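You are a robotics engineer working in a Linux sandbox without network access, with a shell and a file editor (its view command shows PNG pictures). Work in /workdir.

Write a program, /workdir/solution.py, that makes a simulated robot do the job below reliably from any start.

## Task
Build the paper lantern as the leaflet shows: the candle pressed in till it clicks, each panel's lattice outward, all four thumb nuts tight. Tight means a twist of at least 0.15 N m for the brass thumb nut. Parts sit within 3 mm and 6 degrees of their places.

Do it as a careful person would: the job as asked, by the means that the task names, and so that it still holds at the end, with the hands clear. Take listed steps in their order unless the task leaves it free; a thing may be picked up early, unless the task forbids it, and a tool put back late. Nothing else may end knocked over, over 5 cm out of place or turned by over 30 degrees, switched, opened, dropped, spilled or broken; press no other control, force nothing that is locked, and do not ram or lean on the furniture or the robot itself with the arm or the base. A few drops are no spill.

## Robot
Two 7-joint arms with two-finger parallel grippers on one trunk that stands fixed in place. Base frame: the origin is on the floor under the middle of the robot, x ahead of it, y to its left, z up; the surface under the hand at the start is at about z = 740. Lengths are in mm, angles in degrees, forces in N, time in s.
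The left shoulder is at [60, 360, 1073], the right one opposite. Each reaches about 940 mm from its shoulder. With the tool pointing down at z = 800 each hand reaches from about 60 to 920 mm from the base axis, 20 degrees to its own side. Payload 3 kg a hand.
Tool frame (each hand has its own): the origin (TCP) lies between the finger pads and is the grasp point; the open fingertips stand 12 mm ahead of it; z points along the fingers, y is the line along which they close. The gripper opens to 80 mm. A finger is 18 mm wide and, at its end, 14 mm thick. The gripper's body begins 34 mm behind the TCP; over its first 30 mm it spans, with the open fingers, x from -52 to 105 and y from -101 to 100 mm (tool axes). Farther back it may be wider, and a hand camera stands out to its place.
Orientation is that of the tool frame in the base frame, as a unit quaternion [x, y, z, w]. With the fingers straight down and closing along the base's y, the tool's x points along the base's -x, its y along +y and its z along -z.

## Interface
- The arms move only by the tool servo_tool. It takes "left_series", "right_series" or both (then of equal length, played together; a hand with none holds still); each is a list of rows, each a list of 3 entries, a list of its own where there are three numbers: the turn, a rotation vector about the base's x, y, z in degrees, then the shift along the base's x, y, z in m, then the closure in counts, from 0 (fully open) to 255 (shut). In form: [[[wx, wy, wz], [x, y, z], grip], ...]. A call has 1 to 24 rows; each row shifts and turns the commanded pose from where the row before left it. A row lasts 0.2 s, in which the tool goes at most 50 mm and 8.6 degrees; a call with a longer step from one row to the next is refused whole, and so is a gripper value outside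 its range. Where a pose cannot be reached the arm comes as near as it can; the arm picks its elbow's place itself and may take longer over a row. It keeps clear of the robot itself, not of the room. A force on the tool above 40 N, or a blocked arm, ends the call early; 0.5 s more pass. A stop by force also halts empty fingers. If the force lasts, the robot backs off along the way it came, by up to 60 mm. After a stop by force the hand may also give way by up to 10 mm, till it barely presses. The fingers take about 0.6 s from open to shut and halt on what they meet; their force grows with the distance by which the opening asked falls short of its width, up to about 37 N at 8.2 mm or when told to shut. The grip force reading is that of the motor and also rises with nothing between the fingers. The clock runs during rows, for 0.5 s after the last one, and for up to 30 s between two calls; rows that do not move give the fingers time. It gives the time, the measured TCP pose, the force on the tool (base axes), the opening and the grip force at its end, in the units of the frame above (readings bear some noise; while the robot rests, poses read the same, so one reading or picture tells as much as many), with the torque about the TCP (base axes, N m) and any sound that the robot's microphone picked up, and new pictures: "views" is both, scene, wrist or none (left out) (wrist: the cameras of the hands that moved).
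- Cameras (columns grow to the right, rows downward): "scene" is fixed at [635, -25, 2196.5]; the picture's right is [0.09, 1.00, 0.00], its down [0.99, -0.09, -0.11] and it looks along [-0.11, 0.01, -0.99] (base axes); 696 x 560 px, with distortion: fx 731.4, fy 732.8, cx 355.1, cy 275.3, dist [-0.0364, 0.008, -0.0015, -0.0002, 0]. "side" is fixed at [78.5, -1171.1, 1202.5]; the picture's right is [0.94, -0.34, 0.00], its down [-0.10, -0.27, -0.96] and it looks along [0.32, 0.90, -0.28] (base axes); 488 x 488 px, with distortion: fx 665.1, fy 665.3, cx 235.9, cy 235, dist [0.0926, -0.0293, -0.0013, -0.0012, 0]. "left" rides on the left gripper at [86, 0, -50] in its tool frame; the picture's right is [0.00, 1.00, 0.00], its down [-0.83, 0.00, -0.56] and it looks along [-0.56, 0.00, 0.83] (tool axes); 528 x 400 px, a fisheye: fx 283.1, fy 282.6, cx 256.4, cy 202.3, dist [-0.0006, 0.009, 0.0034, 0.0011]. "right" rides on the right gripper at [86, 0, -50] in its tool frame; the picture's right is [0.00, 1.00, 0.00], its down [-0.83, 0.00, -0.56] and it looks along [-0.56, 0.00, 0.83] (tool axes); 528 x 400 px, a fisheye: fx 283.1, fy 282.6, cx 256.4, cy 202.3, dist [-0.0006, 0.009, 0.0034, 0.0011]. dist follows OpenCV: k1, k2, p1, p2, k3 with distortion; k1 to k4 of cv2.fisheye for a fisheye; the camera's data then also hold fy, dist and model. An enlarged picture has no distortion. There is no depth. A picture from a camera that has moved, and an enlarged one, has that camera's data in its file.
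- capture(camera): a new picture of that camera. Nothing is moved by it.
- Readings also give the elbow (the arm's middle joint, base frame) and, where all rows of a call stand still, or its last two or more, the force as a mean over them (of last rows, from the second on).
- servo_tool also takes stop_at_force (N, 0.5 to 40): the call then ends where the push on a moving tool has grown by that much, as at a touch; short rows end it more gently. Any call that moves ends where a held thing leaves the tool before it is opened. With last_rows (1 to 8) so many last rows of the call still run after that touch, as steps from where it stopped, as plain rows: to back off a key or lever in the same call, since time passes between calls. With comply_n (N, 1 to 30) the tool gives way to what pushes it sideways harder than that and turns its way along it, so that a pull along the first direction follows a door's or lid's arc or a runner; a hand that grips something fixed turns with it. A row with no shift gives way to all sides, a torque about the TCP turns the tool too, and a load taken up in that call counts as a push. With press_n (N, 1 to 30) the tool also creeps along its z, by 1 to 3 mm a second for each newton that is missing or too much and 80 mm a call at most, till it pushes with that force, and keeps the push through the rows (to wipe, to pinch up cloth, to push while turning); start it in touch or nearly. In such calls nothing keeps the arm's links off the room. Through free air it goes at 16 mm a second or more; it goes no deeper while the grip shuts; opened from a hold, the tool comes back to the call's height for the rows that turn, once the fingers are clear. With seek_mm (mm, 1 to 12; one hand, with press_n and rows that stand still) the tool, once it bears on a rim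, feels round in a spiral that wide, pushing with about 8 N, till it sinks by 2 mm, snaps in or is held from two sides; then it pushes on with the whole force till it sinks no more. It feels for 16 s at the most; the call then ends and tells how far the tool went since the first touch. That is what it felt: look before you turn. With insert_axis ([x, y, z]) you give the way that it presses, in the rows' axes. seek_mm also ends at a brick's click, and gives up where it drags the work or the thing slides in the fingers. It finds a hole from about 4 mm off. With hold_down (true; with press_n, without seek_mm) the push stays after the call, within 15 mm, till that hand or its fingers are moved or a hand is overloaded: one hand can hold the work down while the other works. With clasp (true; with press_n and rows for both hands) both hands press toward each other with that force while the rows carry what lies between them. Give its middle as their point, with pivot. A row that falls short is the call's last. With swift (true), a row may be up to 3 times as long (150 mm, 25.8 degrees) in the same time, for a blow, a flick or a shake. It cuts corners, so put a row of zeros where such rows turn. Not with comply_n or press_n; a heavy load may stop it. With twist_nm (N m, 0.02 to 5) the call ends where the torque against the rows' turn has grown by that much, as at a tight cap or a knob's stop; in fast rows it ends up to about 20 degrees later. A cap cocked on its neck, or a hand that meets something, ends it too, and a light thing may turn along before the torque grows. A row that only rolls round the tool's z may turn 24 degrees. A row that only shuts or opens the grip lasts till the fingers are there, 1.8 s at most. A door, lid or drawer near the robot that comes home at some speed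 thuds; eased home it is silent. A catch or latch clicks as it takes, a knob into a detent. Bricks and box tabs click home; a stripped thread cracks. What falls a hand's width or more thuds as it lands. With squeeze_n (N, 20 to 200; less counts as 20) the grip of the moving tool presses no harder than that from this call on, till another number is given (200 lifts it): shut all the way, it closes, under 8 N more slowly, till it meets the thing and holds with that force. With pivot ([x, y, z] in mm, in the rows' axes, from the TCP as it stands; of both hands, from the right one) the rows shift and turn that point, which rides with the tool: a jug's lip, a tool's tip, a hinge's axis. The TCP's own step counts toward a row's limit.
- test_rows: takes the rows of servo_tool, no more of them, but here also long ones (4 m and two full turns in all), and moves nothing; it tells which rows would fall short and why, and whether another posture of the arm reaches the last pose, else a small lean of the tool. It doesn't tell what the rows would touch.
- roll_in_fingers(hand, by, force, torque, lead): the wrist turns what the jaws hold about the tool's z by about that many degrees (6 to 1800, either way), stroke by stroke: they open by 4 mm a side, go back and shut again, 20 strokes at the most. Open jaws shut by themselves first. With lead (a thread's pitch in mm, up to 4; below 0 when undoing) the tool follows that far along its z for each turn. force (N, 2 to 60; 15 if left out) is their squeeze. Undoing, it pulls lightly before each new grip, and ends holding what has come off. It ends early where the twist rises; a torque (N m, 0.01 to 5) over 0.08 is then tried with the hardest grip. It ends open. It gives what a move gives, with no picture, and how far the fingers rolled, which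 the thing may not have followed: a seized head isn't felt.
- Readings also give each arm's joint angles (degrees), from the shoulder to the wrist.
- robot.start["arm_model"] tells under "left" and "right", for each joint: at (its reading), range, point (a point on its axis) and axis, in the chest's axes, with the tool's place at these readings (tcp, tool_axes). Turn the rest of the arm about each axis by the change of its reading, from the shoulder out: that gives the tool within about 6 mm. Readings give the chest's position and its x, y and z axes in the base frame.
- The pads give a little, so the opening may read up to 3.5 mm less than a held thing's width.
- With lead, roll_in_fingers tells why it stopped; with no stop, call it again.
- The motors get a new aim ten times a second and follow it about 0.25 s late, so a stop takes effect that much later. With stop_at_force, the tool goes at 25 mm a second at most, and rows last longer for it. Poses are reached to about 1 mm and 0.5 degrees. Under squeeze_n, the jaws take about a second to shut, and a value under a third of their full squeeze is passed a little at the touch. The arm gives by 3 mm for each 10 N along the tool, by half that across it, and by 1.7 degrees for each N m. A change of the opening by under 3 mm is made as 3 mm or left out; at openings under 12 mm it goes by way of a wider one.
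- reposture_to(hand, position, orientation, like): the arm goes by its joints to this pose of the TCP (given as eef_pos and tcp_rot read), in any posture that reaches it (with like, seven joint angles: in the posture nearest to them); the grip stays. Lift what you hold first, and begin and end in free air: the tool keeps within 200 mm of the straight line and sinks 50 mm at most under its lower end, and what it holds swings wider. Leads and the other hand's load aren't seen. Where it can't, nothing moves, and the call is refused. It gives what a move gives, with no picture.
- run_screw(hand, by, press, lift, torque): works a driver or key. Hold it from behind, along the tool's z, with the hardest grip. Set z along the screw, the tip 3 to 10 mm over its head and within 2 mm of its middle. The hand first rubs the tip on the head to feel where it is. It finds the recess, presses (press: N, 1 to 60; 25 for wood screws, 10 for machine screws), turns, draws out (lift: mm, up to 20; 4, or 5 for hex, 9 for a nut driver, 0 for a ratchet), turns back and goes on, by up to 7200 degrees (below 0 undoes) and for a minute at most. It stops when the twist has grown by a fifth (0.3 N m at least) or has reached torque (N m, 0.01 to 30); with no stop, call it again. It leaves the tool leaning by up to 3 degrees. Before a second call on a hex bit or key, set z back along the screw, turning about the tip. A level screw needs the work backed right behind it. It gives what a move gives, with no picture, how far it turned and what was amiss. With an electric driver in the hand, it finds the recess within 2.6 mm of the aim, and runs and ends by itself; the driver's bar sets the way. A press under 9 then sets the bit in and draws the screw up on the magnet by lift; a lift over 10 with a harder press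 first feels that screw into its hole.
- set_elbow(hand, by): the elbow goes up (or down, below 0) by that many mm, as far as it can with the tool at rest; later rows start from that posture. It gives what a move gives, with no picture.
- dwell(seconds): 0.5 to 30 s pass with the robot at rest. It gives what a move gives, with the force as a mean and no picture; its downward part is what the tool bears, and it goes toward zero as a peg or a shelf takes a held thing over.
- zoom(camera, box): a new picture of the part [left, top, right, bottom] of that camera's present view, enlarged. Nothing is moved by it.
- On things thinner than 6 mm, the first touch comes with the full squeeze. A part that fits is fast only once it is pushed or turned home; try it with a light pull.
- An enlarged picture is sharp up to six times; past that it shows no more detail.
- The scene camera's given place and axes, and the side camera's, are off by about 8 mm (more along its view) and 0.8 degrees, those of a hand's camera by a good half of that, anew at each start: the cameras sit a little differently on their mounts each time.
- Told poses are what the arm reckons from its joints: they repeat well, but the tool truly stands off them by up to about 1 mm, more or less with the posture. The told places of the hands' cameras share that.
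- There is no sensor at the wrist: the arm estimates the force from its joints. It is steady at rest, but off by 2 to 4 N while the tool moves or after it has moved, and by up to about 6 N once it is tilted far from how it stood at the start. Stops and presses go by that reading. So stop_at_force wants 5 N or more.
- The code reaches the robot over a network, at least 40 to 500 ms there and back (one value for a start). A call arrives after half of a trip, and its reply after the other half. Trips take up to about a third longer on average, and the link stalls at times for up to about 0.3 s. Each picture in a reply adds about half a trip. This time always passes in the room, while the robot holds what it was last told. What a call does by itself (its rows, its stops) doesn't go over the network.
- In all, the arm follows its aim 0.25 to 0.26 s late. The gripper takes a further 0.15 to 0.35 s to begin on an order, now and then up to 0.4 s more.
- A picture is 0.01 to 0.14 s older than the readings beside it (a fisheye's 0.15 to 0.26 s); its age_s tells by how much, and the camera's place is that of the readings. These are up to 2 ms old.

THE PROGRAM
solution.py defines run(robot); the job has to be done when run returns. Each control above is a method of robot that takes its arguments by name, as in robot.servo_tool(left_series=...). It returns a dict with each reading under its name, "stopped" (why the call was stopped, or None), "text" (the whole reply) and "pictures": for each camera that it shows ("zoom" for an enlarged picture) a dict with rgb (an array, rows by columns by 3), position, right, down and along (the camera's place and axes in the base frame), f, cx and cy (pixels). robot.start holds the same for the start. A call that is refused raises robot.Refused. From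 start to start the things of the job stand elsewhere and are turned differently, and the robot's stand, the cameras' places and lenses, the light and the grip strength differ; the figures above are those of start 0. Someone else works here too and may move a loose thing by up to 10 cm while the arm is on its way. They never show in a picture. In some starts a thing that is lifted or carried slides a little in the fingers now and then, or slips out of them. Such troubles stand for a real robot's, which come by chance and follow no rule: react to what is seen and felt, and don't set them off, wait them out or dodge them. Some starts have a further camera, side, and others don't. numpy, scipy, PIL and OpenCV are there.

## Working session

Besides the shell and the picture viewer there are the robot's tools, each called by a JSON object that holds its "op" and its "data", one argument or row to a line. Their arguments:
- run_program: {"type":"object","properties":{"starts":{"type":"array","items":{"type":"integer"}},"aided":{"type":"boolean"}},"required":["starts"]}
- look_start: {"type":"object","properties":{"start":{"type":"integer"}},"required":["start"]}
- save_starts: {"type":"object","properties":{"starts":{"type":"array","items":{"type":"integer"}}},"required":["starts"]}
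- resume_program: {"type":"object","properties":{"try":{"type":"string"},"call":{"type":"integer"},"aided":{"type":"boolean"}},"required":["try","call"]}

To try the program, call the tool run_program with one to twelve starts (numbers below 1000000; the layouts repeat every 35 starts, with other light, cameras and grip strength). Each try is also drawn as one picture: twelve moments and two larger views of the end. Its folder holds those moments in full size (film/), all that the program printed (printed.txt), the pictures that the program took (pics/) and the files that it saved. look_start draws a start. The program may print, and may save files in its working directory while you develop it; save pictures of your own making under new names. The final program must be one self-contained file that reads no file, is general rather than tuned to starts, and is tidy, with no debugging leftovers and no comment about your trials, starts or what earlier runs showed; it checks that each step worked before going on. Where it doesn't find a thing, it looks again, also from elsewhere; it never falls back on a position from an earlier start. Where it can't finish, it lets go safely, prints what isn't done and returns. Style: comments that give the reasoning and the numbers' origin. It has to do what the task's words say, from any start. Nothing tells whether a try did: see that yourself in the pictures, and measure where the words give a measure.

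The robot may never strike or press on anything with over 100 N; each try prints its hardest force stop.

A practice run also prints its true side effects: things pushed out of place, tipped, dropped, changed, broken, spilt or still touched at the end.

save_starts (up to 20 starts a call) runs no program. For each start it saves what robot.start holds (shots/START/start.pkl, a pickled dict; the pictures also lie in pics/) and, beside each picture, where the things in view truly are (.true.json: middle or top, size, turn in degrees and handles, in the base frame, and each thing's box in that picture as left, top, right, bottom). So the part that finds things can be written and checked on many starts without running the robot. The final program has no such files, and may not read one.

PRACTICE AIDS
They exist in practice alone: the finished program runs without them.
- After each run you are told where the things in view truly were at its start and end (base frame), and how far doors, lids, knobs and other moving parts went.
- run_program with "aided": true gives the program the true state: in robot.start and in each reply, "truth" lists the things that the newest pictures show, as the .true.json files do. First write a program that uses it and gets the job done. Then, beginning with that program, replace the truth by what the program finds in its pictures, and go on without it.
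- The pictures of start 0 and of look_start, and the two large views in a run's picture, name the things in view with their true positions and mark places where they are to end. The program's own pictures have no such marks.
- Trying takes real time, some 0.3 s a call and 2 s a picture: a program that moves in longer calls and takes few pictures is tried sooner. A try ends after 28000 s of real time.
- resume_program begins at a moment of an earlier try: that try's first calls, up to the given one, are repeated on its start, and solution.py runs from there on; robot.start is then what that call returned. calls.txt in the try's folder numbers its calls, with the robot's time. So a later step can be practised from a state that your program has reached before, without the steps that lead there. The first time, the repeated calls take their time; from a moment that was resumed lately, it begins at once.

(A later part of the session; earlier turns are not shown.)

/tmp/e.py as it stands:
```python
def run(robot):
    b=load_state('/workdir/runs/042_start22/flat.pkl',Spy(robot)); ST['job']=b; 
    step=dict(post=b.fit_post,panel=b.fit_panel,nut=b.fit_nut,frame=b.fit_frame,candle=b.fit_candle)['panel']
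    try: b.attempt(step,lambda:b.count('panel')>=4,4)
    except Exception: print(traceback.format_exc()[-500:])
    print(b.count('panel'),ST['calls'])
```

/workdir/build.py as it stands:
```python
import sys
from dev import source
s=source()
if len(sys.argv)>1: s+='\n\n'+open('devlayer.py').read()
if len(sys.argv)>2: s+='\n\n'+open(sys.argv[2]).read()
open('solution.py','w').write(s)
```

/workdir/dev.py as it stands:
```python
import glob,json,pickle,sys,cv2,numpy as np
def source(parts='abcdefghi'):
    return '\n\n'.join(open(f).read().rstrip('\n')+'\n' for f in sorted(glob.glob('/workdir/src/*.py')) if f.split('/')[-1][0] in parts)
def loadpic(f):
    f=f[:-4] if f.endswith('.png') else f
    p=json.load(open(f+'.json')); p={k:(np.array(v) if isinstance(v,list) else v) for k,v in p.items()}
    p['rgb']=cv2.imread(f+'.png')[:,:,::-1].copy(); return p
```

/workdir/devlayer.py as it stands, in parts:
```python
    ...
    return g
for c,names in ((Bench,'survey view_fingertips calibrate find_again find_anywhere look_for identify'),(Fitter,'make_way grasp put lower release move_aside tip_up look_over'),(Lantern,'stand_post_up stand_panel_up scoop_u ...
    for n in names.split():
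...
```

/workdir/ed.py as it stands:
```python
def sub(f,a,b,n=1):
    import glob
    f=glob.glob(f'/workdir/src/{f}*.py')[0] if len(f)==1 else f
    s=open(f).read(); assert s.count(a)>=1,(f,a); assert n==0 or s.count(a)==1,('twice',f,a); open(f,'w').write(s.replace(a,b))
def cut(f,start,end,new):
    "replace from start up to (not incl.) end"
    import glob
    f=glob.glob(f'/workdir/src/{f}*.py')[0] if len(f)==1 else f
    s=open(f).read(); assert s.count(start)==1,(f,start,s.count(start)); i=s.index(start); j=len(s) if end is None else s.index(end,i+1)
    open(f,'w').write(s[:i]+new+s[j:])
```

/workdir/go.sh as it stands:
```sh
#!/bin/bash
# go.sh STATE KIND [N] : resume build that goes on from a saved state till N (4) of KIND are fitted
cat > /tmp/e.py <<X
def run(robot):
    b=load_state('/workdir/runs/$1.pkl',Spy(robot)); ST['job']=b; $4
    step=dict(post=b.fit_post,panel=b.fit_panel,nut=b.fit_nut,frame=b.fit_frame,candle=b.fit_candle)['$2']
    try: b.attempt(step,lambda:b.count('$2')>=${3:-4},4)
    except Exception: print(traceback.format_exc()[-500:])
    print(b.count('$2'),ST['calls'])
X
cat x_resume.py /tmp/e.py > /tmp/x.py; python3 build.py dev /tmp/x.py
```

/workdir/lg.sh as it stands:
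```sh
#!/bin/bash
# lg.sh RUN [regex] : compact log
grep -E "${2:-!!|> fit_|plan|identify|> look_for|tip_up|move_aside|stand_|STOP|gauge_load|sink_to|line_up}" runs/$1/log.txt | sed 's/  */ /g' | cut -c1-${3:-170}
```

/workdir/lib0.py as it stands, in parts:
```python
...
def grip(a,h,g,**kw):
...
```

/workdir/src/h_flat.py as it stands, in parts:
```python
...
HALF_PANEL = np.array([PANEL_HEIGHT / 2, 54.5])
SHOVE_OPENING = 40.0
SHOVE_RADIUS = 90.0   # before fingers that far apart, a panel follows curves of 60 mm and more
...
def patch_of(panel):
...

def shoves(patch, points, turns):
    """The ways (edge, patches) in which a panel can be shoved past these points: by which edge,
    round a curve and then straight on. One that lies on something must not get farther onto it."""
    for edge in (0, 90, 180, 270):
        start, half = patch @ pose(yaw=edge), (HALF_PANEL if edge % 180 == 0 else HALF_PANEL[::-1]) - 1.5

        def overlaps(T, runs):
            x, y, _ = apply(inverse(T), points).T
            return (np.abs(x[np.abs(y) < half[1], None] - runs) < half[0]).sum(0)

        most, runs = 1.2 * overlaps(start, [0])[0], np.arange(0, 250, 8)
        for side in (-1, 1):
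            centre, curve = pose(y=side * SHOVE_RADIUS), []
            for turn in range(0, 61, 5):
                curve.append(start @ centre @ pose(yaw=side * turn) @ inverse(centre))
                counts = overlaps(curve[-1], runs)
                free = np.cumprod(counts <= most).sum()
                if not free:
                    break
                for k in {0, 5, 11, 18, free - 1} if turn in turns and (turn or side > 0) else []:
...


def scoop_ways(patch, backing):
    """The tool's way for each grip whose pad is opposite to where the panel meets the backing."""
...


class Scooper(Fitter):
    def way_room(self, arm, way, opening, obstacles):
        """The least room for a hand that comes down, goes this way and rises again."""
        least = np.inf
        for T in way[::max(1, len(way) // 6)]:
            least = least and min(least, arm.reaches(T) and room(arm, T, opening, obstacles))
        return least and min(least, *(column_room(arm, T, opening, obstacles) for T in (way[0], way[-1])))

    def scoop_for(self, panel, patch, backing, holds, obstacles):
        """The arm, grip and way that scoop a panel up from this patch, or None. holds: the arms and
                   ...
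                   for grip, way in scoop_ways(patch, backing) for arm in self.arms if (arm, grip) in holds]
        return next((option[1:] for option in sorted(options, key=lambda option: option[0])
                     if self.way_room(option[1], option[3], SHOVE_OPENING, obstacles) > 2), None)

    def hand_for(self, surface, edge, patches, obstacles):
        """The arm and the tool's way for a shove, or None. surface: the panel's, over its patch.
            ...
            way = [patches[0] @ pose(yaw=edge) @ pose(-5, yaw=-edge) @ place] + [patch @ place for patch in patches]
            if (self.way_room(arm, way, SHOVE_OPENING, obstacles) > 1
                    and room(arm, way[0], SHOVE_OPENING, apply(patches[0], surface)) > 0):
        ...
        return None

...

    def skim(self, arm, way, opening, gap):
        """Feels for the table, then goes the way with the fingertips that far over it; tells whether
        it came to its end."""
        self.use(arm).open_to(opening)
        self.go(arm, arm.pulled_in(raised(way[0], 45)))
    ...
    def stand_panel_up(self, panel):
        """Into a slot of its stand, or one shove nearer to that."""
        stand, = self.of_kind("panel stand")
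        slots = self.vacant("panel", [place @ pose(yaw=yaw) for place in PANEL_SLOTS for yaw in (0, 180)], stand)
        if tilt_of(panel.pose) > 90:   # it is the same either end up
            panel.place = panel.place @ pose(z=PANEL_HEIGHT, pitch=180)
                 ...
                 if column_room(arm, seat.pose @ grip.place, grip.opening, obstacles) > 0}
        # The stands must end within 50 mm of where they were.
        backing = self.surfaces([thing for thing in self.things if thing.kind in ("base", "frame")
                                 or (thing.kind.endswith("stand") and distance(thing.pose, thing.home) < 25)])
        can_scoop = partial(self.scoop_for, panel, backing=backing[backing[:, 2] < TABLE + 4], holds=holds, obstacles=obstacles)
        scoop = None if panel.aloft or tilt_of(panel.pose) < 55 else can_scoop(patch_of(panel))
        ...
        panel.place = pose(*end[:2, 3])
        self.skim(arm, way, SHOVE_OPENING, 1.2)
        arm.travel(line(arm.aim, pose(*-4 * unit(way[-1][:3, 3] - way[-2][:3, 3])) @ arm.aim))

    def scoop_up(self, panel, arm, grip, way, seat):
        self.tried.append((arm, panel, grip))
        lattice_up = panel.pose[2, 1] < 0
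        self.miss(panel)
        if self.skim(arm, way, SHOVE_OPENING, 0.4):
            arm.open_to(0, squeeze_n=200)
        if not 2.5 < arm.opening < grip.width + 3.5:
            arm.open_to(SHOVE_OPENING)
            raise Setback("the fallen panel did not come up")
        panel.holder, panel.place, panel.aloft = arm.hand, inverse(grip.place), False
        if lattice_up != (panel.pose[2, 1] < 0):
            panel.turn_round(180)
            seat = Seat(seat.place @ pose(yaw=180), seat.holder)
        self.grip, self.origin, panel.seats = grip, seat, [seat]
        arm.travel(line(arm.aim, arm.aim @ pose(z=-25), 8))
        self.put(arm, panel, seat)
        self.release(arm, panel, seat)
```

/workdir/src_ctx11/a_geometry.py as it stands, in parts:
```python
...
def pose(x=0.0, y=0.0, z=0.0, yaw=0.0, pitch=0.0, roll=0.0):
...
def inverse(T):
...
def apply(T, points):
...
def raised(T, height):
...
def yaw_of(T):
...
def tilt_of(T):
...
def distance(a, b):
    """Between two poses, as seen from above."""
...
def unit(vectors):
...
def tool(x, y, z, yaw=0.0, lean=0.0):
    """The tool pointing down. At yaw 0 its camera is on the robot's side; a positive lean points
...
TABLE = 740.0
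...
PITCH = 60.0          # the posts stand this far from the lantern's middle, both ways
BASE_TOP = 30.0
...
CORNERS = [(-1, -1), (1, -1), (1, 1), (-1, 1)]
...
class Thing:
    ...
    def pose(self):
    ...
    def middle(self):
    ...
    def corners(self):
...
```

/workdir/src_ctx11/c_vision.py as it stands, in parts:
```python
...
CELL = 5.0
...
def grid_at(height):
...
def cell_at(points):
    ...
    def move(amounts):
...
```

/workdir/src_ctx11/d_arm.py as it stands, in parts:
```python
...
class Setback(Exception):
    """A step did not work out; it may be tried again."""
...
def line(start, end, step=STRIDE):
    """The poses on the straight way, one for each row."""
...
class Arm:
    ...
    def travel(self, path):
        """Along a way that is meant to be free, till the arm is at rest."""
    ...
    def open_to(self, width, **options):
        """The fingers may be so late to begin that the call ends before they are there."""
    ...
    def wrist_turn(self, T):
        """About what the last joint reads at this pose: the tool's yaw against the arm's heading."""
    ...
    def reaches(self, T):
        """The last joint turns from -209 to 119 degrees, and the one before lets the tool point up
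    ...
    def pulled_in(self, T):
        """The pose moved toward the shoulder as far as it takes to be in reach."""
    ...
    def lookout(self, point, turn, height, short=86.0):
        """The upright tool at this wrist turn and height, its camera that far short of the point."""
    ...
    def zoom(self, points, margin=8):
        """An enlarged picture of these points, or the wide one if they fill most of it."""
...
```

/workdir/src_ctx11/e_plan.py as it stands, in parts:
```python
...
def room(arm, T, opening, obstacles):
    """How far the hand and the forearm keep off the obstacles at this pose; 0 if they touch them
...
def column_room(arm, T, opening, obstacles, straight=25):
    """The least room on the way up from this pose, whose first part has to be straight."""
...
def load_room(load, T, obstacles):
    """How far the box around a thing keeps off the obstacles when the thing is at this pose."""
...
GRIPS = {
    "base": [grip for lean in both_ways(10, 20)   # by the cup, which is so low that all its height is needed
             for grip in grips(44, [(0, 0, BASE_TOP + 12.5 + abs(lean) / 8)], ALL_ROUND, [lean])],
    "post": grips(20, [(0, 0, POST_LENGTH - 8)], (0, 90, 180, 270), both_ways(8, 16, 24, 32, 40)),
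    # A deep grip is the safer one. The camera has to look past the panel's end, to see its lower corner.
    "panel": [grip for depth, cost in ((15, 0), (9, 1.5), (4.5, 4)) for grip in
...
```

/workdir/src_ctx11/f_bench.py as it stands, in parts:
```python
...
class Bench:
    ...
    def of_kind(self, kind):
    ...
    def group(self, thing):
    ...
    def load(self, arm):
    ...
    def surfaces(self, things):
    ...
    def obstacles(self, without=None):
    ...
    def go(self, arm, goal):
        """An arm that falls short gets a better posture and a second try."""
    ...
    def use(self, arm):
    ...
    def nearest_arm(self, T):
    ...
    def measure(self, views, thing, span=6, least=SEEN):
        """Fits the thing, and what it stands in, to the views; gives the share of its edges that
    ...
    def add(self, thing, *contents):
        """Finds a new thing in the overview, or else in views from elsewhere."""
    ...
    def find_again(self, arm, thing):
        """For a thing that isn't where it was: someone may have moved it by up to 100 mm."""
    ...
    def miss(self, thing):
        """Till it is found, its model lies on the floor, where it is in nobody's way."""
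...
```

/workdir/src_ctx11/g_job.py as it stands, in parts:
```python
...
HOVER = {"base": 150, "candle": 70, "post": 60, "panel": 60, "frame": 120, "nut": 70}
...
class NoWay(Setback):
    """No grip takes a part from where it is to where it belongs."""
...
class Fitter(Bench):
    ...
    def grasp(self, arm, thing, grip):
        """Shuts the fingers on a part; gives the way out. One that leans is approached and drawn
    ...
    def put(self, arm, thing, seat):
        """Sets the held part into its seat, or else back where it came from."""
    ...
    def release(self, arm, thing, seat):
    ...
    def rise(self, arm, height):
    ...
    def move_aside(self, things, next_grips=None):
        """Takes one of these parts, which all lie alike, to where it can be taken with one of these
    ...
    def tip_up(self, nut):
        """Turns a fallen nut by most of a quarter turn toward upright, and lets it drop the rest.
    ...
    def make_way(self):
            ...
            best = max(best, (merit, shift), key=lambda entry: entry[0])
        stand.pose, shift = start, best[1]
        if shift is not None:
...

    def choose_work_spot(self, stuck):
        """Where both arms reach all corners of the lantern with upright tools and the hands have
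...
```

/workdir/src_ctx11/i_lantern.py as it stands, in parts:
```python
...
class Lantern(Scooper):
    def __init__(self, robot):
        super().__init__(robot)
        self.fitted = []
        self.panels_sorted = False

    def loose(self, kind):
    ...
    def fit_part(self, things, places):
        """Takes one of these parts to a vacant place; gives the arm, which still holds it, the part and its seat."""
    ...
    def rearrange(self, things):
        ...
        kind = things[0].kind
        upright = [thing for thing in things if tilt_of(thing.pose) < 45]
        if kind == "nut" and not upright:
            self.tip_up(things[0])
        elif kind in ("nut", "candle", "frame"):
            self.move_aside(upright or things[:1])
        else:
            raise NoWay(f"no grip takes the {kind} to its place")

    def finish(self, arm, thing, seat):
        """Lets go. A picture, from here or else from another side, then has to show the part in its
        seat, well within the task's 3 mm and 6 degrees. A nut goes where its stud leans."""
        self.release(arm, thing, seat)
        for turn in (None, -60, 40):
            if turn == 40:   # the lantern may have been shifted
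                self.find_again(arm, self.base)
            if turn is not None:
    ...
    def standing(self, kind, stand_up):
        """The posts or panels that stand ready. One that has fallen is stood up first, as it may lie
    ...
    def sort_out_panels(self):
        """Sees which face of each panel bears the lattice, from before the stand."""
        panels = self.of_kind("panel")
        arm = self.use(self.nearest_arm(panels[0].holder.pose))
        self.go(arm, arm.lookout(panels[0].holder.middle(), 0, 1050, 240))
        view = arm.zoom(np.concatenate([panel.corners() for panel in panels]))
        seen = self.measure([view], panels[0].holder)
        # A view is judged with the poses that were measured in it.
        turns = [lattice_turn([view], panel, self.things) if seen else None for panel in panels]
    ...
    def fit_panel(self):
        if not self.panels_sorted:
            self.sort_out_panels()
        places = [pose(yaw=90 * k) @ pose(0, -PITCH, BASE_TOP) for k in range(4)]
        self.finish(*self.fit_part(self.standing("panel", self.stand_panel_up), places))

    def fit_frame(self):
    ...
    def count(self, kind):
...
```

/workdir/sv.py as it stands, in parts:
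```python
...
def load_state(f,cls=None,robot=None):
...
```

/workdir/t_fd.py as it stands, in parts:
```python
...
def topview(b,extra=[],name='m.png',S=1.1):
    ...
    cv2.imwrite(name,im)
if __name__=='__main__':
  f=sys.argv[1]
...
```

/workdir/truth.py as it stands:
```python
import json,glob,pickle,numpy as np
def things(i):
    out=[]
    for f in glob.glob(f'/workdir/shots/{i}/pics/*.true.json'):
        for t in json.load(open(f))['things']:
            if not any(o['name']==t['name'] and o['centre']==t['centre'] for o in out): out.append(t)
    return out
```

```bash
cd /workdir && sed 's/  */ /g' runs/051_start22/log.txt | cut -c1-200 | head -48
```

```text
 0 0 joints [-29 -29 -1 140 -1 68 -30] [ 7 14 31 103 -8 65 -123]
 0 0 > fit_panel 
 0 0 > stand_panel_up panel(532.4 -23.6 742.2|-59.9 0.0 -90.0)
 0 0 > scoop_up panel(532.4 -23.6 742.2|-59.9 0.0 -90.0) left grip(0.0 0.0 114.0|-0.0 0.0 180.0)c0.0 seat(628.3 234.6 748.0|104.4 0.0 0.0)
 0 0 > skim left 40.00 0.40
 3 552 steer 1 miss [-0.08 0.28 -0.3 ] lag [ 0.43 0.16 -1. ] q7 -27.5 -34 stretch 608
 4 554 touch stopped in row 9 ( F [0.3, -1.4, 1.0] T [0.13, 0.11, -0.05] o 39.9
 4 554 sink_to left (678.6 61.1 749.1|120.1 0.0 -180.0) 6 => 3.40
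 7 567 skim => True
 8 569 shut 4.5 29.3
 9 571 > put left panel(536.2 -21.5 757.1|-59.8 0.1 -37.9) seat(628.3 234.6 748.0|-75.6 0.0 0.0)
 9 571 > lower left panel(536.2 -21.5 757.1|-59.8 0.1 -37.9) seat(628.3 234.6 748.0|-75.6 0.0 0.0) 0 0 False
 12 575 fit 2 panel:0.73 | panel(3.4 -0.4 0.2|0.0 -1.1 -0.6) 
 12 575 fit 2 panel:0.78 | panel(1.1 0.7 12.6|0.0 -3.3 0.0) 
 12 575 fit 2 panel:0.78 | panel(1.6 0.7 17.6|0.1 -3.2 0.0) 
 12 575 fit 2 panel:0.78 | panel(1.7 0.8 24.1|0.1 -3.4 0.0) 
 12 575 fit 2 panel:0.54 | panel(-8.9 0.3 16.7|0.1 3.9 -0.3) f12_0
 12 575 fit 2 panel:0.92 | panel(0.1 0.6 -0.0|0.0 -0.3 0.3) 
 12 575 fit 2 panel:1.00 | panel(-1.2 0.8 -11.8|0.1 -3.5 0.1) 
 12 575 !! gauge_load the panel's lattice is on its other face
 13 578 > lower left panel(630.1 110.9 948.1|104.8 -0.2 0.0) seat(628.3 234.6 748.0|104.4 0.0 0.0) 0 0 True
 16 579 fit 2 panel:1.00 | panel(0.0 -0.0 -0.1|0.0 -0.1 -0.1) 
 16 579 gauge_load left panel(627.8 114.4 938.1|104.8 -0.3 -0.1) => 1.00
 18 583 fit 1 panel:0.90 panel stand:1.00 panel:0.92 | panel stand(0.1 0.3 -0.0|0.1 0.0 0.0) 
 18 583 line_up left panel(628.4 234.2 773.1|104.8 -0.3 -0.1) seat(628.5 234.7 748.0|104.6 0.0 0.0) => True True
 20 586 steer 2 miss [-0.12 0.23 0.6 ] lag [-0.05 1.22 0.77] q7 -56.3 -64 stretch 492
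 21 589 touch stopped in row 12 F [-0.8, -1.4, 1.5] T [0.18, -0.08, 0.03] o 4.5
 21 589 sink_to left (627.7 238.3 856.2|104.4 0.4 180.0) 6 => 3.12
 21 589 lower => True
 21 589 > release left panel(629.8 234.0 746.1|104.7 0.1 -0.1) seat(628.5 234.7 748.0|104.6 0.0 0.0)
 24 594 joints [-29 -29 -1 140 -1 68 -30] [ -7 12 20 118 -5 51 -60]
 24 594 > fit_panel 
 25 594 plan => left panel(628.5 234.7 748.0|104.6 0.0 0.0) grip(15.0 0.0 114.0|-0.0 0.0 180.0)c0.6 seat(466.9 -63.4 770.0|44.2 0.0 0.0)
 28 597 fit 1 panel:0.92 panel stand:0.98 panel:0.97 | panel stand(0.3 0.2 -0.4|-0.1 0.0 0.0) panel(-1.2 -0.3 -0.4|0.1 0.0 1.0) panel(0.5 -0.0 -0.4|-0.0 0.0 2.0) 
 28 597 > grasp left panel(629.2 233.6 748.0|104.7 0.0 1.0) grip(15.0 0.0 114.0|-0.0 0.0 180.0)c0.6
 30 600 steer 2 miss [ 0.15 0.22 -0.52] lag [ 1.15 0.41 -0.23] q7 -58.1 -64 stretch 495
 32 603 shut 4.5 29.1
 32 603 grasp => [0.02 0. 1. ]
 33 605 > put left panel(629.7 233.3 772.2|104.6 0.1 0.9) seat(466.9 -63.4 770.0|44.2 0.0 0.0)
 33 605 > lower left panel(629.7 233.3 772.2|104.6 0.1 0.9) seat(466.9 -63.4 770.0|44.2 0.0 0.0) 0 0 False
 36 608 fit 2 panel:0.95 | panel(1.1 -0.0 -0.2|0.1 -0.3 -0.2) 
 36 608 fit 2 panel:0.93 | panel(2.8 -0.1 0.6|0.0 -5.2 -0.4) 
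 36 608 fit 2 panel:0.94 | panel(-1.0 0.0 -1.2|0.1 -0.8 -0.3) 
 36 608 fit 2 panel:0.92 | panel(-1.8 0.1 2.2|0.1 -1.5 -0.3) 
 36 608 fit 2 panel:0.93 | panel(-2.4 0.1 7.0|0.0 -1.5 -0.3) 
 36 608 gauge_load left panel(586.2 117.0 960.1|44.4 -0.4 0.0) => 0.95
 38 612 fit 1 panel:0.95 base:0.24 post:0.29 post:0.54 post:0.28 panel:0.01 candle:0.41 | base(-2.3 -3.9 0.1|-1.2 0.0 0.0) post(1.1 5.2 0.1|-2.4 -0.1 -0.0) post(-5.1 3.5 0.1|-0.3 0.0 -0.3) 
 38 612 line_up left panel(465.6 -64.9 929.2|44.2 0.0 -0.1) seat(466.9 -63.4 770.0|44.2 0.0 0.0) => True False
```

```bash
cd /workdir && python3 - <<'EOF'
from ed import *
cut('h','    def scoop_up(',None,'''    def scoop_up(self, panel, arm, grip, way, seat):
        self.tried.append((arm, panel, grip))
        self.miss(panel)
        if self.skim(arm, way, 0.4):
            arm.open_to(0, squeeze_n=200)
        if not 2.5 < arm.opening < grip.width + 3.5:
            arm.open_to(SHOVE_OPENING)
            raise Setback("the fallen panel did not come up")
        panel.holder, panel.place, panel.aloft = arm.hand, inverse(grip.place), False
        self.grip, self.origin, panel.seats = grip, seat, [seat]
        backing = min(self.backings(), key=lambda thing: cdist([panel.pose[:3, 3]], apply(thing.pose, thing.edge_points)).min())
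        arm.travel(line(arm.aim, arm.aim @ pose(z=-25), 8))
        self.find_again(arm, backing)
        self.put(arm, panel, seat)
        self.release(arm, panel, seat)
''')
sub('h','''        # The stands must end within 50 mm of where they were.
        backing = self.surfaces([thing for thing in self.things if thing.kind in ("base", "frame")
                                 or (thing.kind.endswith("stand") and distance(thing.pose, thing.home) < 25)])
''','''        backing = self.surfaces(self.backings())
''')
sub('h','''    def scoop_for(''','''    def backings(self):
        """What may be driven off a little. The stands must end within 50 mm of where they were."""
        return [thing for thing in self.things if thing.kind in ("base", "frame")
                or (thing.kind.endswith("stand") and distance(thing.pose, thing.home) < 25)]

    def scoop_for(''')
sub('h','def skim(self, arm, way, opening, gap):','def skim(self, arm, way, gap):')
sub('h','self.use(arm).open_to(opening)','self.use(arm).open_to(SHOVE_OPENING)')
sub('h','self.skim(arm, way, SHOVE_OPENING, 1.2)','self.skim(arm, way, 1.2)')
sub('h','def way_room(self, arm, way, opening, obstacles):','def way_room(self, arm, way, obstacles):')
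sub('h','room(arm, T, opening, obstacles))','room(arm, T, SHOVE_OPENING, obstacles))')
sub('h','column_room(arm, T, opening, obstacles) for T','column_room(arm, T, SHOVE_OPENING, obstacles) for T')
sub('h','self.way_room(option[1], option[3], SHOVE_OPENING, obstacles)','self.way_room(option[1], option[3], obstacles)')
sub('h','self.way_room(arm, way, SHOVE_OPENING, obstacles)','self.way_room(arm, way, obstacles)')
sub('h','''        stand, = self.of_kind("panel stand")
        slots''','''        stand, = self.of_kind("panel stand")
        self.panels_sorted = False
        slots''')
sub('h','''class Scooper(Fitter):
''','''class Scooper(Fitter):
    def __init__(self, robot):
        super().__init__(robot)
        self.panels_sorted = False   # whether it is known which face of each bears the lattice

''')
sub('i','''        self.fitted = []
        self.panels_sorted = False
''','''        self.fitted = []
''')
sub('i','''        panels = self.of_kind("panel")
        arm = self.use(self.nearest_arm(panels[0].holder.pose))
        self.go(arm, arm.lookout(panels[0].holder.middle(), 0, 1050, 240))
        view = arm.zoom(np.concatenate([panel.corners() for panel in panels]))
        seen = self.measure([view], panels[0].holder)
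''','''        stand, *panels = self.group(self.of_kind("panel stand")[0])
        arm = self.use(self.nearest_arm(stand.pose))
        self.go(arm, arm.lookout(stand.middle(), 0, 1050, 240))
        view = arm.zoom(np.concatenate([thing.corners() for thing in panels or [stand]]))
        seen = self.measure([view], stand)
''')
sub('i','''        if not self.panels_sorted:
            self.sort_out_panels()
        places = [pose(yaw=90 * k) @ pose(0, -PITCH, BASE_TOP) for k in range(4)]
        self.finish(*self.fit_part(self.standing("panel", self.stand_panel_up), places))
''','''        panels = self.standing("panel", self.stand_panel_up)
        if not self.panels_sorted:
            self.sort_out_panels()
        self.finish(*self.fit_part(panels, [pose(yaw=90 * k) @ pose(0, -PITCH, BASE_TOP) for k in range(4)]))
''')
EOF
cat > t_cov.py <<'EOF'
# offline: share of flat panel places that the planner solves
from sv import *
from t_fd import topview
import tw,pickle
def states():
    S=[]
    for f in sorted(glob.glob('runs/044_start*/step*.pkl')):
        D=pickle.load(open(f,'rb')); T=D['things']
        n=sum(t[0]=='panel' and t[4] for t in T)
        if sum(t[0]=='post' and t[4] for t in T)==4 and n<4 and all(t[3] is not None for t in T if t[0]=='panel'): S.append(f)
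    return S
def case(k):
    rng=np.random.default_rng(k); f=S[rng.integers(len(S))]; b=load_state(f)
    st=b.of_kind('panel stand')[0]; p=rng.choice([q for q in b.of_kind('panel') if q.holder is st]); p.holder=None; p.place=pose()
    others=b.obstacles(p); others=others[others[:,2]<780]
    while 1:
        c=st.pose[:2,3]+rng.uniform(0.15,1)*(b.base.pose[:2,3]-st.pose[:2,3])+rng.normal(0,70,2)
        T=pose(*c,740,rng.uniform(0,360)); l=apply(inverse(T),others)
        if not ((abs(l[:,0])<65)&(abs(l[:,1])<55)).any() and b.table[cell_at(apply(T,[(*HALF_PANEL*q,0) for q in CORNERS]))].all(): break
    p.place=T@pose(-64.5,0,2.25,90,0,90); return f,b,p
def solve(b,p):
    b.use=lambda a:a; E=[]; log=[]
    for a in b.arms: a.would_follow=lambda *x:True; a.travel=lambda x:None
    b.skim=lambda *a:True; b.scoop_up=lambda p,arm,grip,way,seat: b.fitted.append(p)
    fs=b.first_shove
    def first(*a): r=fs(*a); E.append(r[2]); return r
    b.first_shove=first
    for k in range(5):
        try: b.stand_panel_up(p)
        except NoWay: return -1-k,E
        if p in b.fitted: return k,E
        p.place=E[-1]@pose(-64.5,0,2.25,90,0,90); p.aloft=False
    return 9,E
def one(k):
    f,b,p=case(k); t=time.time(); T=patch_of(p); r,E=solve(b,p)
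    return k,r,round(time.time()-t)
S=states()
if __name__=='__main__':
    from multiprocessing import Pool
    R=Pool(2).map(one,range(int(sys.argv[1]),int(sys.argv[2])),1); print(len(S),R); print(np.unique([r[1] for r in R],return_counts=True))
EOF
time OMP_NUM_THREADS=1 python3 t_cov.py 0 40
```

```text
45 [(0, 1, 1), (1, -1, 13), (2, 1, 1), (3, 2, 27), (4, -1, 38), (5, 1, 1), (6, 1, 1), (7, 1, 1), (8, 2, 17), (9, 0, 0), (10, 2, 15), (11, -1, 66), (12, -1, 20), (13, 2, 10), (14, 2, 10), (15, 1, 1), (16, 1, 0), (17, 1, 1), (18, 2, 20), (19, 1, 1), (20, 3, 122), (21, 1, 1), (22, -1, 40), (23, -1, 132), (24, -1, 62), (25, 0, 0), (26, 1, 1), (27, 0, 0), (28, 1, 1), (29, 2, 12), (30, -1, 14), (31, 1, 1), (32, 3, 85), (33, 2, 25), (34, 1, 0), (35, -1, 70), (36, 1, 1), (37, 1, 1), (38, 3, 148), (39, -1, 134)]
(array([-1,  0,  1,  2,  3]), array([10,  3, 16,  8,  3]))
real	9m12.020s
user	18m7.824s
sys	0m0.322s
```

```bash
cd /workdir && cat > t_x.py <<'EOF'
from t_cov import *
ims=[]
for k in map(int,sys.argv[1:]):
    f,b,p=case(k); start=patch_of(p); obstacles=b.obstacles(p)
    points = np.r_[obstacles, grid_at(TABLE)[ndimage.binary_dilation(b.table) & ~b.table]]
    M=list(shoves(start,points,(0,30,60))); surf=apply(inverse(start)@p.pose,p.edge_points)
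    H=[b.hand_for(surf,e,w,obstacles) for e,w in M]
    topview(b,[(w[-1],(255,150,0)) for (e,w),h in zip(M,H) if h]+[(start,(0,0,255))],'/tmp/v.png',0.55)
    im=cv2.imread('/tmp/v.png')[90:,150:560]; cv2.putText(im,f'{k} {len(M)} {sum(h is not None for h in H)}',(5,20),0,0.6,(0,0,255),2); ims.append(im)
ims+=[ims[0]*0]*(-len(ims)%4); cv2.imwrite('m.png',np.vstack([np.hstack(ims[i:i+4]) for i in range(0,len(ims),4)]))
EOF
python3 t_x.py 1 4 11 12 22 23 24 30 35 39 20 38
```

```text
(no output)
```

View /workdir/m.png

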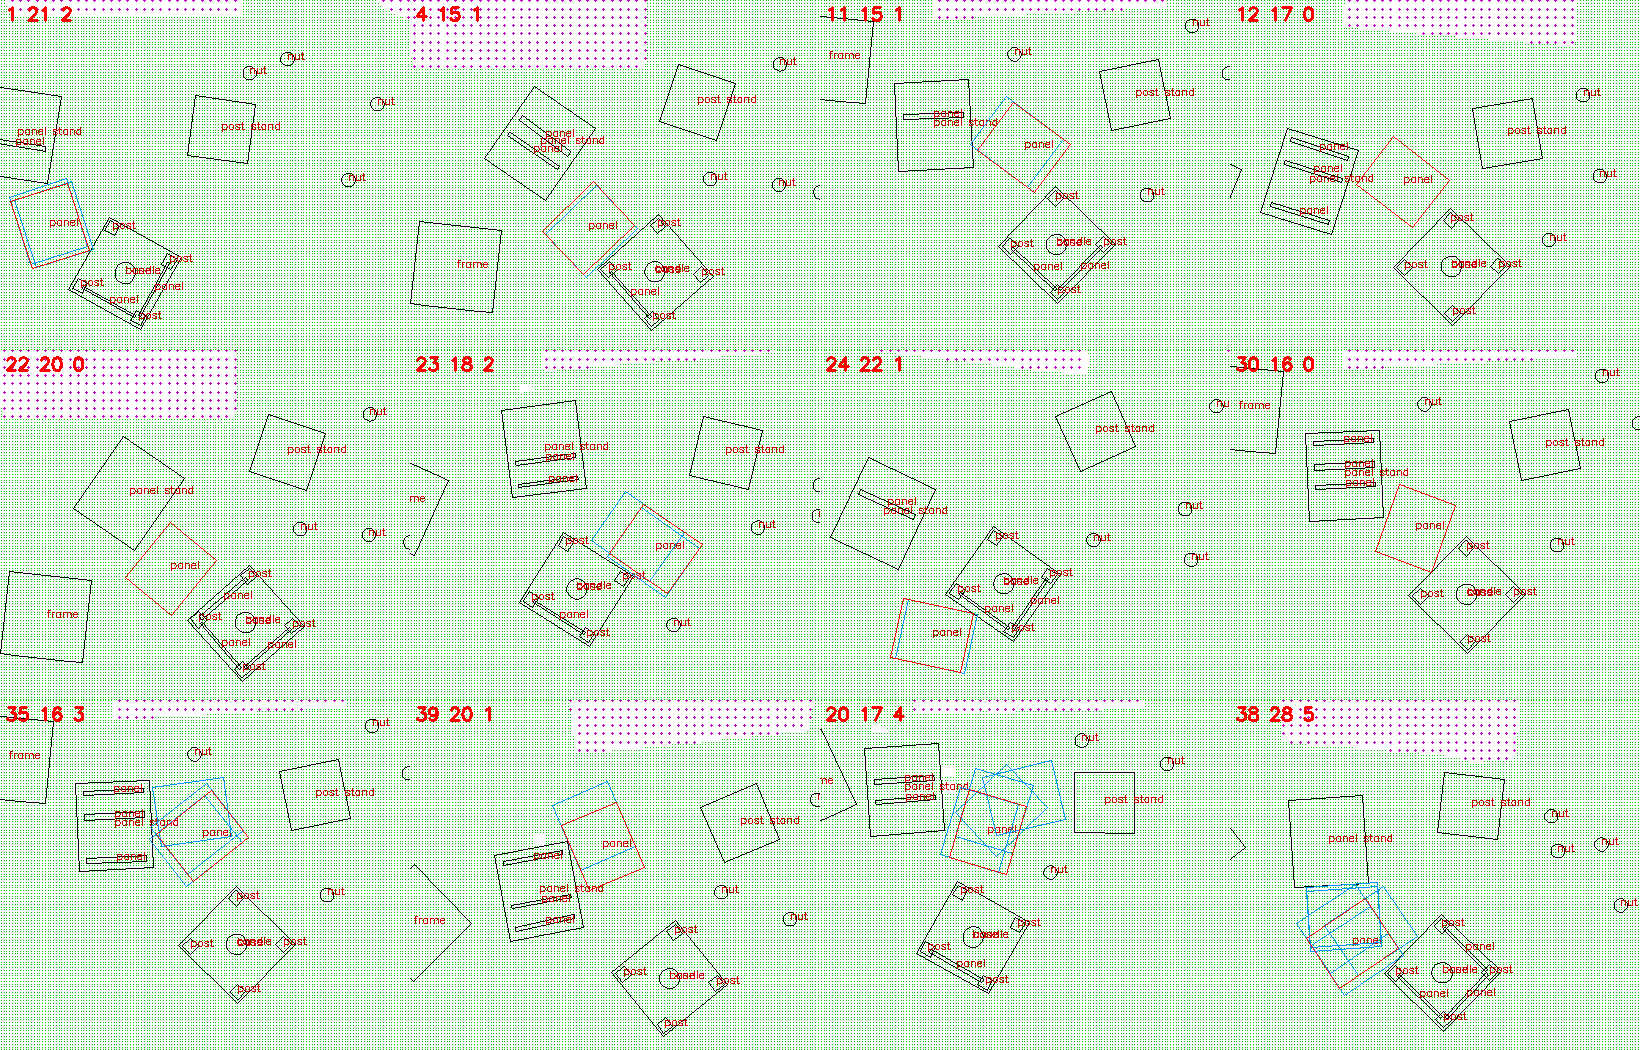

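```bash
cd /workdir && python3 - <<'EOF'
from ed import *
cut('h','def shoves(','def scoop_ways(','''def shoves(patch, edge, points):
    """The ways (lists of patches) in which a panel can be shoved past these points by this edge:
    round a curve and then straight on. One that lies on something must not get farther onto it."""
    start, half = patch @ pose(yaw=edge), (HALF_PANEL if edge % 180 == 0 else HALF_PANEL[::-1]) - 1.5

    def overlaps(T, runs):
        x, y, _ = apply(inverse(T), points).T
        return (np.abs(x[np.abs(y) < half[1], None] - runs) < half[0]).sum(0)

    most, runs, back = 1.2 * overlaps(start, [0])[0], np.arange(0, 250, 8), pose(yaw=-edge)
    for side in (-1, 1):
        centre, curve = pose(y=side * SHOVE_RADIUS), []
        for turn in range(0, 61, 5):
            curve.append(start @ centre @ pose(yaw=side * turn) @ inverse(centre))
            counts = overlaps(curve[-1], runs)
            free = np.cumprod(counts <= most).sum()
            if not free:
                break
            way = [T @ back for T in curve + [curve[-1] @ pose(run) for run in runs[1:free]]]
            for k in {0, 5, 11, 18, free - 1} if turn or side > 0 else []:
                if k < free and counts[k] == 0 and k + turn > 0:
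                    yield way[:len(curve) + k]


''')
cut('h','    def way_room(','    def backings(','''    def has_room(self, arm, way, obstacles):
        """For a hand that goes this way and then rises."""
        return (column_room(arm, way[-1], SHOVE_OPENING, obstacles) > 1
                and all(arm.reaches(T) and room(arm, T, SHOVE_OPENING, obstacles) > 1 for T in way[::max(1, len(way) // 6)]))

''')
sub('h','''        return next((option[1:] for option in sorted(options, key=lambda option: option[0])
                     if self.way_room(option[1], option[3], obstacles) > 2), None)''','''        return next(((arm, grip, way) for _, arm, grip, way in sorted(options, key=lambda option: option[0])
                     if self.has_room(arm, way[:1], obstacles) and self.has_room(arm, way, obstacles)), None)''')
cut('h','    def hand_for(','    def skim(','''    def pushers(self, patch, surface, edge, obstacles):
        """With which arm, from where, and at which place over the patch the tool can shove by this
        edge. The hand may lean over the panel; leaning back, the fingertips would climb onto it."""
        x, _, z = apply(pose(yaw=-edge), surface).T
        height = max(z[x < x.mean()].min() - 1.5, 2.6)
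        arms = self.arms[::-self.nearest_arm(patch).side]
        for lean, offset, yaw, arm in product((0, 15, 30), (0, -18, 18), (180, 0), arms):
            place = pose(x.min(), offset, height, pitch=lean) @ tool(-9.5, 0, 10.5, yaw)
            start = patch @ pose(yaw=edge) @ pose(-5) @ place
            if self.has_room(arm, [start], obstacles) and room(arm, start, SHOVE_OPENING, apply(patch, surface)) > 0:
                yield arm, start, pose(yaw=edge) @ place

    def first_shove(self, panel, can_scoop, obstacles):
        """Of up to three shoves after which the panel can be scooped up: the arm, its way, and the
        patch where the first ends. The search goes on from the patches that lie most freely."""
        start = patch_of(panel)
        points = np.r_[obstacles, grid_at(TABLE)[ndimage.binary_dilation(self.table) & ~self.table]]
        points = points[np.linalg.norm(points[:, :2] - start[:2, 3], axis=1) < 550]
        flat = np.array([(*HALF_PANEL * corner, 0) for corner in CORNERS])

        def shove_for(patches, pushers):
            ways = ((arm, [first] + [patch @ place for patch in patches]) for arm, first, place in pushers)
            return next(((arm, way, patches[-1]) for arm, way in ways if self.has_room(arm, way, obstacles)), None)

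        states, seen = [(start, apply(inverse(start) @ panel.pose, panel.edge_points), None)], set()
        for left in (2, 1, 0):
            moves = []
            for (patch, surface, first), edge in product(states, (0, 90, 180, 270)):
                pushers = list(self.pushers(patch, surface, edge, obstacles))
                moves += [(patches, pushers, first) for patches in (shoves(patch, edge, points) if pushers else [])]
            for patches, pushers, first in sorted(moves, key=lambda move: len(move[0])):
                shove = can_scoop(patches[-1]) and shove_for(patches, pushers)
                if shove:
                    return first or shove
            states = []
            for patches, pushers, first in sorted(moves, key=lambda move: -cdist([move[0][-1][:3, 3]], points).min()):
                key = (*np.round(patches[-1][:2, 3] / 35), round(yaw_of(patches[-1]) / 25))
                shove = len(states) < 15 * left and key not in seen and shove_for(patches, pushers)
                if shove:
                    seen.add(key)
                    states.append((patches[-1], flat, first or shove))
        raise NoWay("the fallen panel can't be got at")

''')
cut('g','''        stand.pose, shift = start, best[1]''','    def choose_work_spot','''        stand.pose = start
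        if best[1] is not None and distance(start, stand.home) < 10:
            self.drag(stand, best[1])
        self.way_made = True

    def drag(self, holder, shift):
        """Slides a stand or the lantern over the table by a post or the frame. Held on its trailing
        side it cannot tip over, and a post that is pushed with a pad's face cannot tip in the fingers."""
        options, around = [], self.obstacles(holder)
        for handle in [thing for thing in self.group(holder) if thing.kind in ("post", "frame")]:
            obstacles = self.obstacles(handle)
            for arm, grip in product(self.arms, GRIPS[handle.kind]):
                start = handle.pose @ grip.place
                least = (column_room(arm, start, grip.opening, obstacles)
                         and column_room(arm, pose(*shift) @ start, grip.opening, around))
                ahead, facing = unit(shift) @ (start - holder.pose)[:3, 3], abs(unit(shift) @ start[:3, 1])
                if least and (ahead < -20 or facing > 0.9):
                    options.append((grip.cost + 5 / (1 + least) + ahead / 60 - 4 * facing
                                    + abs(arm.wrist_turn(start) + 40) / 200, arm, handle, grip))
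        if not options:
            raise NoWay(f"no grip slides the {holder.kind} aside")
        _, arm, handle, grip = min(options, key=lambda option: option[0])
        self.use(arm).open_to(grip.opening)
        self.go(arm, arm.pulled_in(raised(handle.pose @ grip.place, HOVER[handle.kind])))
        if not self.measure([arm.zoom(handle.corners(), 14)], handle):
            self.find_again(arm, holder)
            raise Setback(f"the {holder.kind} has been moved")
        self.grasp(arm, handle, grip)
        start = arm.hand.pose
        arm.move(pose(*shift) @ arm.aim, 4, stop_at_force=15)
        holder.pose = pose(*(arm.hand.pose - start)[:2, 3]) @ holder.pose
        arm.open_to(grip.opening)
        self.rise(arm, HOVER[handle.kind])
        self.find_again(arm, holder)

    def draw_lantern_off(self, thing):
        """Away from a part that has fallen so near to it that the hand has no room, as far as it is free to go."""
        obstacles = self.surfaces([other for other in self.others(self.base) if other is not thing])
        edge, points = ndimage.distance_transform_edt(self.table) * CELL, apply(thing.pose, thing.edge_points)
        near = load_room(self.base, self.base.pose, points)
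        best = (30.0, None)
        for heading in range(0, 360, 15) if near < 130 else []:
            for length in range(10, 150, 10):
                shift = pose(yaw=heading)[:3, 0] * length
                place = pose(*shift) @ self.base.pose
                gain = load_room(self.base, place, points) - near
                farther = distance(place, pose(*thing.middle())) > distance(self.base.pose, pose(*thing.middle()))
                if not (farther and gain >= 0 and load_room(self.base, place, obstacles) > 4 and edge[cell_at(place[:3, 3])] > 95):
                    break
                best = max(best, (gain - length / 5, shift), key=lambda entry: entry[0])
        if best[1] is None:
            raise NoWay(f"the {thing.kind} lies where no hand gets at it")
        self.drag(self.base, best[1])
        self.miss(thing)

''')
sub('i','''        upright = [thing for thing in things if tilt_of(thing.pose) < 45]
        if kind == "nut" and not upright:
            self.tip_up(things[0])
        elif kind in ("nut", "candle", "frame"):
            self.move_aside(upright or things[:1])
        else:
            raise NoWay(f"no grip takes the {kind} to its place")
''','''        upright = [thing for thing in things if tilt_of(thing.pose) < 45]
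        if (self.count("post") and distance(self.base.pose, self.work_spot) > 40
                and all(thing.holder or distance(thing.pose, self.work_spot) > 190 for thing in things)):
            self.drag(self.base, (self.work_spot - self.base.pose)[:3, 3])
        elif kind in ("post", "panel"):
            raise NoWay(f"no grip takes the {kind} to its place")
        else:
            try:
                if kind == "nut" and not upright:
                    self.tip_up(things[0])
                else:
                    self.move_aside(upright or things[:1])
            except NoWay:
                self.draw_lantern_off((upright or things)[0])
''')
sub('i','''                except NoWay:
                    if ready:
                        continue
                    raise
''','''                except NoWay:
                    if ready and not thing.aloft:
                        continue
                    self.draw_lantern_off(thing)
''')
sub('devlayer.py',"'make_way grasp","'make_way drag draw_lantern_off grasp")
EOF
grep -n "def cell_at" -A6 src/c_vision.py; cat > t_x.py <<'EOF'
from t_cov import *
def one(k):
    f,b,p=case(k); t=time.time(); R=[]
    def drag(h,s): h.pose=pose(*s)@h.pose; R.append(tuple(s[:2].round().astype(int).tolist()))
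    b.drag=drag
    for stage in range(3):
        P=p.place; b.miss=lambda t:None; r,E=solve(b,p); del b.first_shove; R.append(r)
        if 0<=r<9: break
        p.place=P
        if stage==0:
            for q in b.group(b.of_kind('panel stand')[0])[1:]: b.things.remove(q)
        if stage==1:
            try: b.draw_lantern_off(p)
            except NoWay: break
    return k,R,round(time.time()-t)
from multiprocessing import Pool
print(Pool(2).map(one,[1,3,4,11,12,20,22,23,24,30,32,35,38,39],1))
EOF
time OMP_NUM_THREADS=1 timeout 560 python3 t_x.py
```

```text
13:def cell_at(points):
14-    index = np.round((points[..., :2] - GRID[0, 0]) / CELL).clip(0, np.array(GRID.shape[:2]) - 1)
15-    return tuple(index.astype(int).T)
16-
17-
18-def cells_near(point, radius):
19-    return np.linalg.norm(GRID - point[:2], axis=-1) < radius
[(1, [-1, -1, (-34, -126), 0], 2), (3, [2], 24), (4, [-1, -1, (-104, -60), 1], 9), (11, [-1, 1], 5), (12, [-1, 1], 2), (20, [3], 35), (22, [-1, -1, (-64, -64), 1], 15), (23, [-1, -1, (-31, 116), 1], 15), (24, [-1, -1, (113, -65), 1], 15), (30, [-1, -1, (-92, -92), 2], 40), (32, [3], 40), (35, [-1, 1], 8), (38, [3], 60), (39, [-1, 1], 17)]
real	2m43.412s
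user	4m45.491s
sys	0m0.158s
```

```bash
cd /workdir && python3 - <<'EOF'
from ed import *
cut('g','        best = (30.0, None)\n','    def choose_work_spot','''        options = []
        for heading in range(0, 360, 15) if near < 130 else []:
            for length in range(10, 150, 10):
                shift = pose(yaw=heading)[:3, 0] * length
                place = pose(*shift) @ self.base.pose
                gain = load_room(self.base, place, points) - near
                farther = distance(place, pose(*thing.middle())) > distance(self.base.pose, pose(*thing.middle()))
                if not (farther and gain >= 0 and load_room(self.base, place, obstacles) > 4
                        and edge[cell_at(place[:3, 3])] > 95 and place[0, 3] > 340):
                    break
                options += [(gain - length / 5, shift)] * int(gain > 40)
        for _, shift in sorted(options, key=lambda option: -option[0])[:8]:
            with suppress(NoWay):
                self.drag(self.base, shift)
                self.miss(thing)
                return
        raise NoWay(f"the {thing.kind} lies where no hand gets at it")

''')
EOF
./go.sh 044_start85/step364 panel 4 "[setattr(p,'aloft',True) for p in b.of_kind('panel') if p.holder is None]"
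```

```text
(no output)
```

{"op": "resume_program", "data": {
  "try": "044_start85",
  "call": 364
}}

```text
start 85: the program ran to its end; ended at 945 s after 93 calls; force stops 0; side effects: none; picture: runs/052_start85/film.png
truly, at the start (base frame, mm): lantern base middle [630.0, -56.0, 760.0], turned -94.0 degrees; lantern post middle [673.0, -208.0, 835.0], turned 23.0 degrees; paper panel middle [528.0, 132.0, 812.0], turned -79.0 degrees; lantern post middle [697.0, -263.0, 835.0], turned -67.0 degrees; paper panel middle [572.0, 140.0, 812.0], turned -79.0 degrees; lantern post middle [752.0, -239.0, 835.0], turned 113.0 degrees; paper panel middle [607.0, 147.0, 812.0], turned -79.0 degrees; lantern post middle [728.0, -184.0, 835.0], turned -157.0 degrees; paper panel middle [650.0, 155.0, 812.0], turned -79.0 degrees; lantern top frame middle [531.0, 372.0, 747.0], turned 45.0 degrees; candle middle [507.0, -396.0, 758.0], turned -2.0 degrees; brass thumb nut middle [756.0, -362.0, 748.0], turned 130.0 degrees; brass thumb nut middle [863.0, -410.0, 748.0], turned 8.0 degrees; brass thumb nut middle [588.0, -187.0, 748.0], turned 122.0 degrees; brass thumb nut middle [539.0, -313.0, 748.0], turned -91.0 degrees; panel stand middle [589.0, 143.0, 753.0], turned -79.0 degrees
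truly, at the end (base frame, mm): lantern base middle [365.0, -206.0, 760.0], turned -54.0 degrees; lantern post middle [352.0, -289.0, 837.0], turned 36.0 degrees; paper panel middle [479.0, 34.0, 742.0], turned 5.0 degrees; lantern post middle [281.0, -192.0, 837.0], turned -54.0 degrees; paper panel middle [573.0, 172.0, 812.0], turned -92.0 degrees; lantern post middle [448.0, -219.0, 837.0], turned 129.0 degrees; paper panel middle [606.0, 171.0, 812.0], turned -92.0 degrees; lantern post middle [378.0, -122.0, 837.0], turned -144.0 degrees; paper panel middle [330.0, -157.0, 834.0], turned -144.0 degrees; lantern top frame middle [531.0, 372.0, 747.0], turned 45.0 degrees; candle middle [365.0, -206.0, 800.0], turned 167.0 degrees; brass thumb nut middle [756.0, -362.0, 748.0], turned 130.0 degrees; brass thumb nut middle [863.0, -410.0, 748.0], turned 8.0 degrees; brass thumb nut middle [588.0, -187.0, 748.0], turned 122.0 degrees; brass thumb nut middle [539.0, -313.0, 748.0], turned -91.0 degrees; panel stand middle [589.0, 171.0, 753.0], turned -92.0 degrees
Setback: the fallen panel did not come up
Setback: the fallen panel did not come up
Setback: the right arm fell short of its goal
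Setback: the fallen panel did not come up
Traceback (most recent call last):
  File "solution.py", line 2801, in run
    try: b.attempt(step,lambda:b.count('panel')>=4,4)
         ~~~~~~~~~^^^^^^^^^^^^^^^^^^^^^^^^^^^^^^^^^^^
  File "solution.py", line 2769, in attempt
    return _attempt(s,st,done,tries)
  File "solution.py", line 2598, in attempt
    raise GiveUp("a step failed again and again")
<run_path>.GiveUp: a step failed again and again

1 93
```

```bash
cd /workdir && ./lg.sh 052_start85 '!!|> fit_|identify|> look_for|stand_|STOP|drag|draw_|skim|scoop|first_sh|touch|find_again' 150 | head -50
```

```text
 0 0 > fit_panel 
 0 0 > stand_panel_up panel(505.2 53.7 754.0|11.3 12.4 83.7)
 0 0 > first_shove panel(505.2 53.7 754.0|11.3 12.4 83.7) 
 0 0 !! first_shove the fallen panel can't be got at
 0 0 > draw_lantern_off panel(505.2 53.7 754.0|11.3 12.4 83.7)
 0 0 > drag base(429.7 -94.8 740.0|-140.7 0.0 0.0) [ -70. -121.24 0. ]
 11 720 > find_again left base(363.1 -215.5 740.0|-140.7 0.0 0.0)
 13 722 > look_for panel(519.2 -8.9 0.0|0.0 0.0 0.0)
 20 740 > identify panel(499.1 41.5 742.8|16.8 -0.1 90.1)
 26 758 identify => True
 26 758 > fit_panel 
 26 758 > stand_panel_up panel(500.7 42.1 742.2|-164.8 0.0 -90.0)
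 26 758 > scoop_up panel(500.7 42.1 742.2|-164.8 0.0 -90.0) left grip(30.0 0.0 114.0|-0.0 0.0 180.0)c1.2 seat(648.6 154.0 748.0|100.6 0.0 0.0)
 26 758 > skim left 0.40
 34 786 touch stopped in row 9 ( F [0.3, -0.6, 0.3] T [0.09, 0.0, 0.04] o 40.0
 37 799 skim => True
 39 802 !! scoop_up the fallen panel did not come up
 41 806 > look_for panel(517.6 -20.2 0.0|0.0 0.0 0.0)
 49 824 > identify panel(493.4 59.5 742.9|15.1 0.3 90.2)
 55 842 identify => True
 55 842 > fit_panel 
 55 842 > stand_panel_up panel(491.1 59.1 742.2|16.7 0.0 90.0)
 55 842 > scoop_up panel(491.1 59.1 742.2|16.7 0.0 90.0) right grip(30.0 0.0 114.0|-0.0 0.0 180.0)c1.2 seat(649.4 158.0 748.0|-82.1 0.0 0.0)
 55 842 > skim right 0.40
 59 857 touch stopped in row 9 ( F [0.3, -0.5, -1.0] T [0.27, -0.08, 0.26] o 40.0
 62 866 skim => True
 64 869 !! scoop_up the fallen panel did not come up
 69 881 > look_for panel(509.7 -2.6 0.0|0.0 0.0 0.0)
 75 892 > identify panel(511.5 -50.9 742.4|-167.4 0.0 90.0)
 83 915 identify => True
 83 915 > fit_panel 
 83 915 > stand_panel_up panel(482.6 76.1 742.2|-166.8 -0.0 -90.0)
 83 915 > scoop_up panel(482.6 76.1 742.2|-166.8 -0.0 -90.0) left grip(30.0 0.0 114.0|-0.0 0.0 180.0)c1.2 seat(649.1 163.2 748.0|92.9 0.0 0.0)
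 83 915 > skim left 0.40
 88 928 touch stopped in row 9 ( F [0.7, -0.9, 1.6] T [0.08, 0.03, 0.1] o 39.9
 91 942 skim => True
 93 945 !! scoop_up the fallen panel did not come up
```

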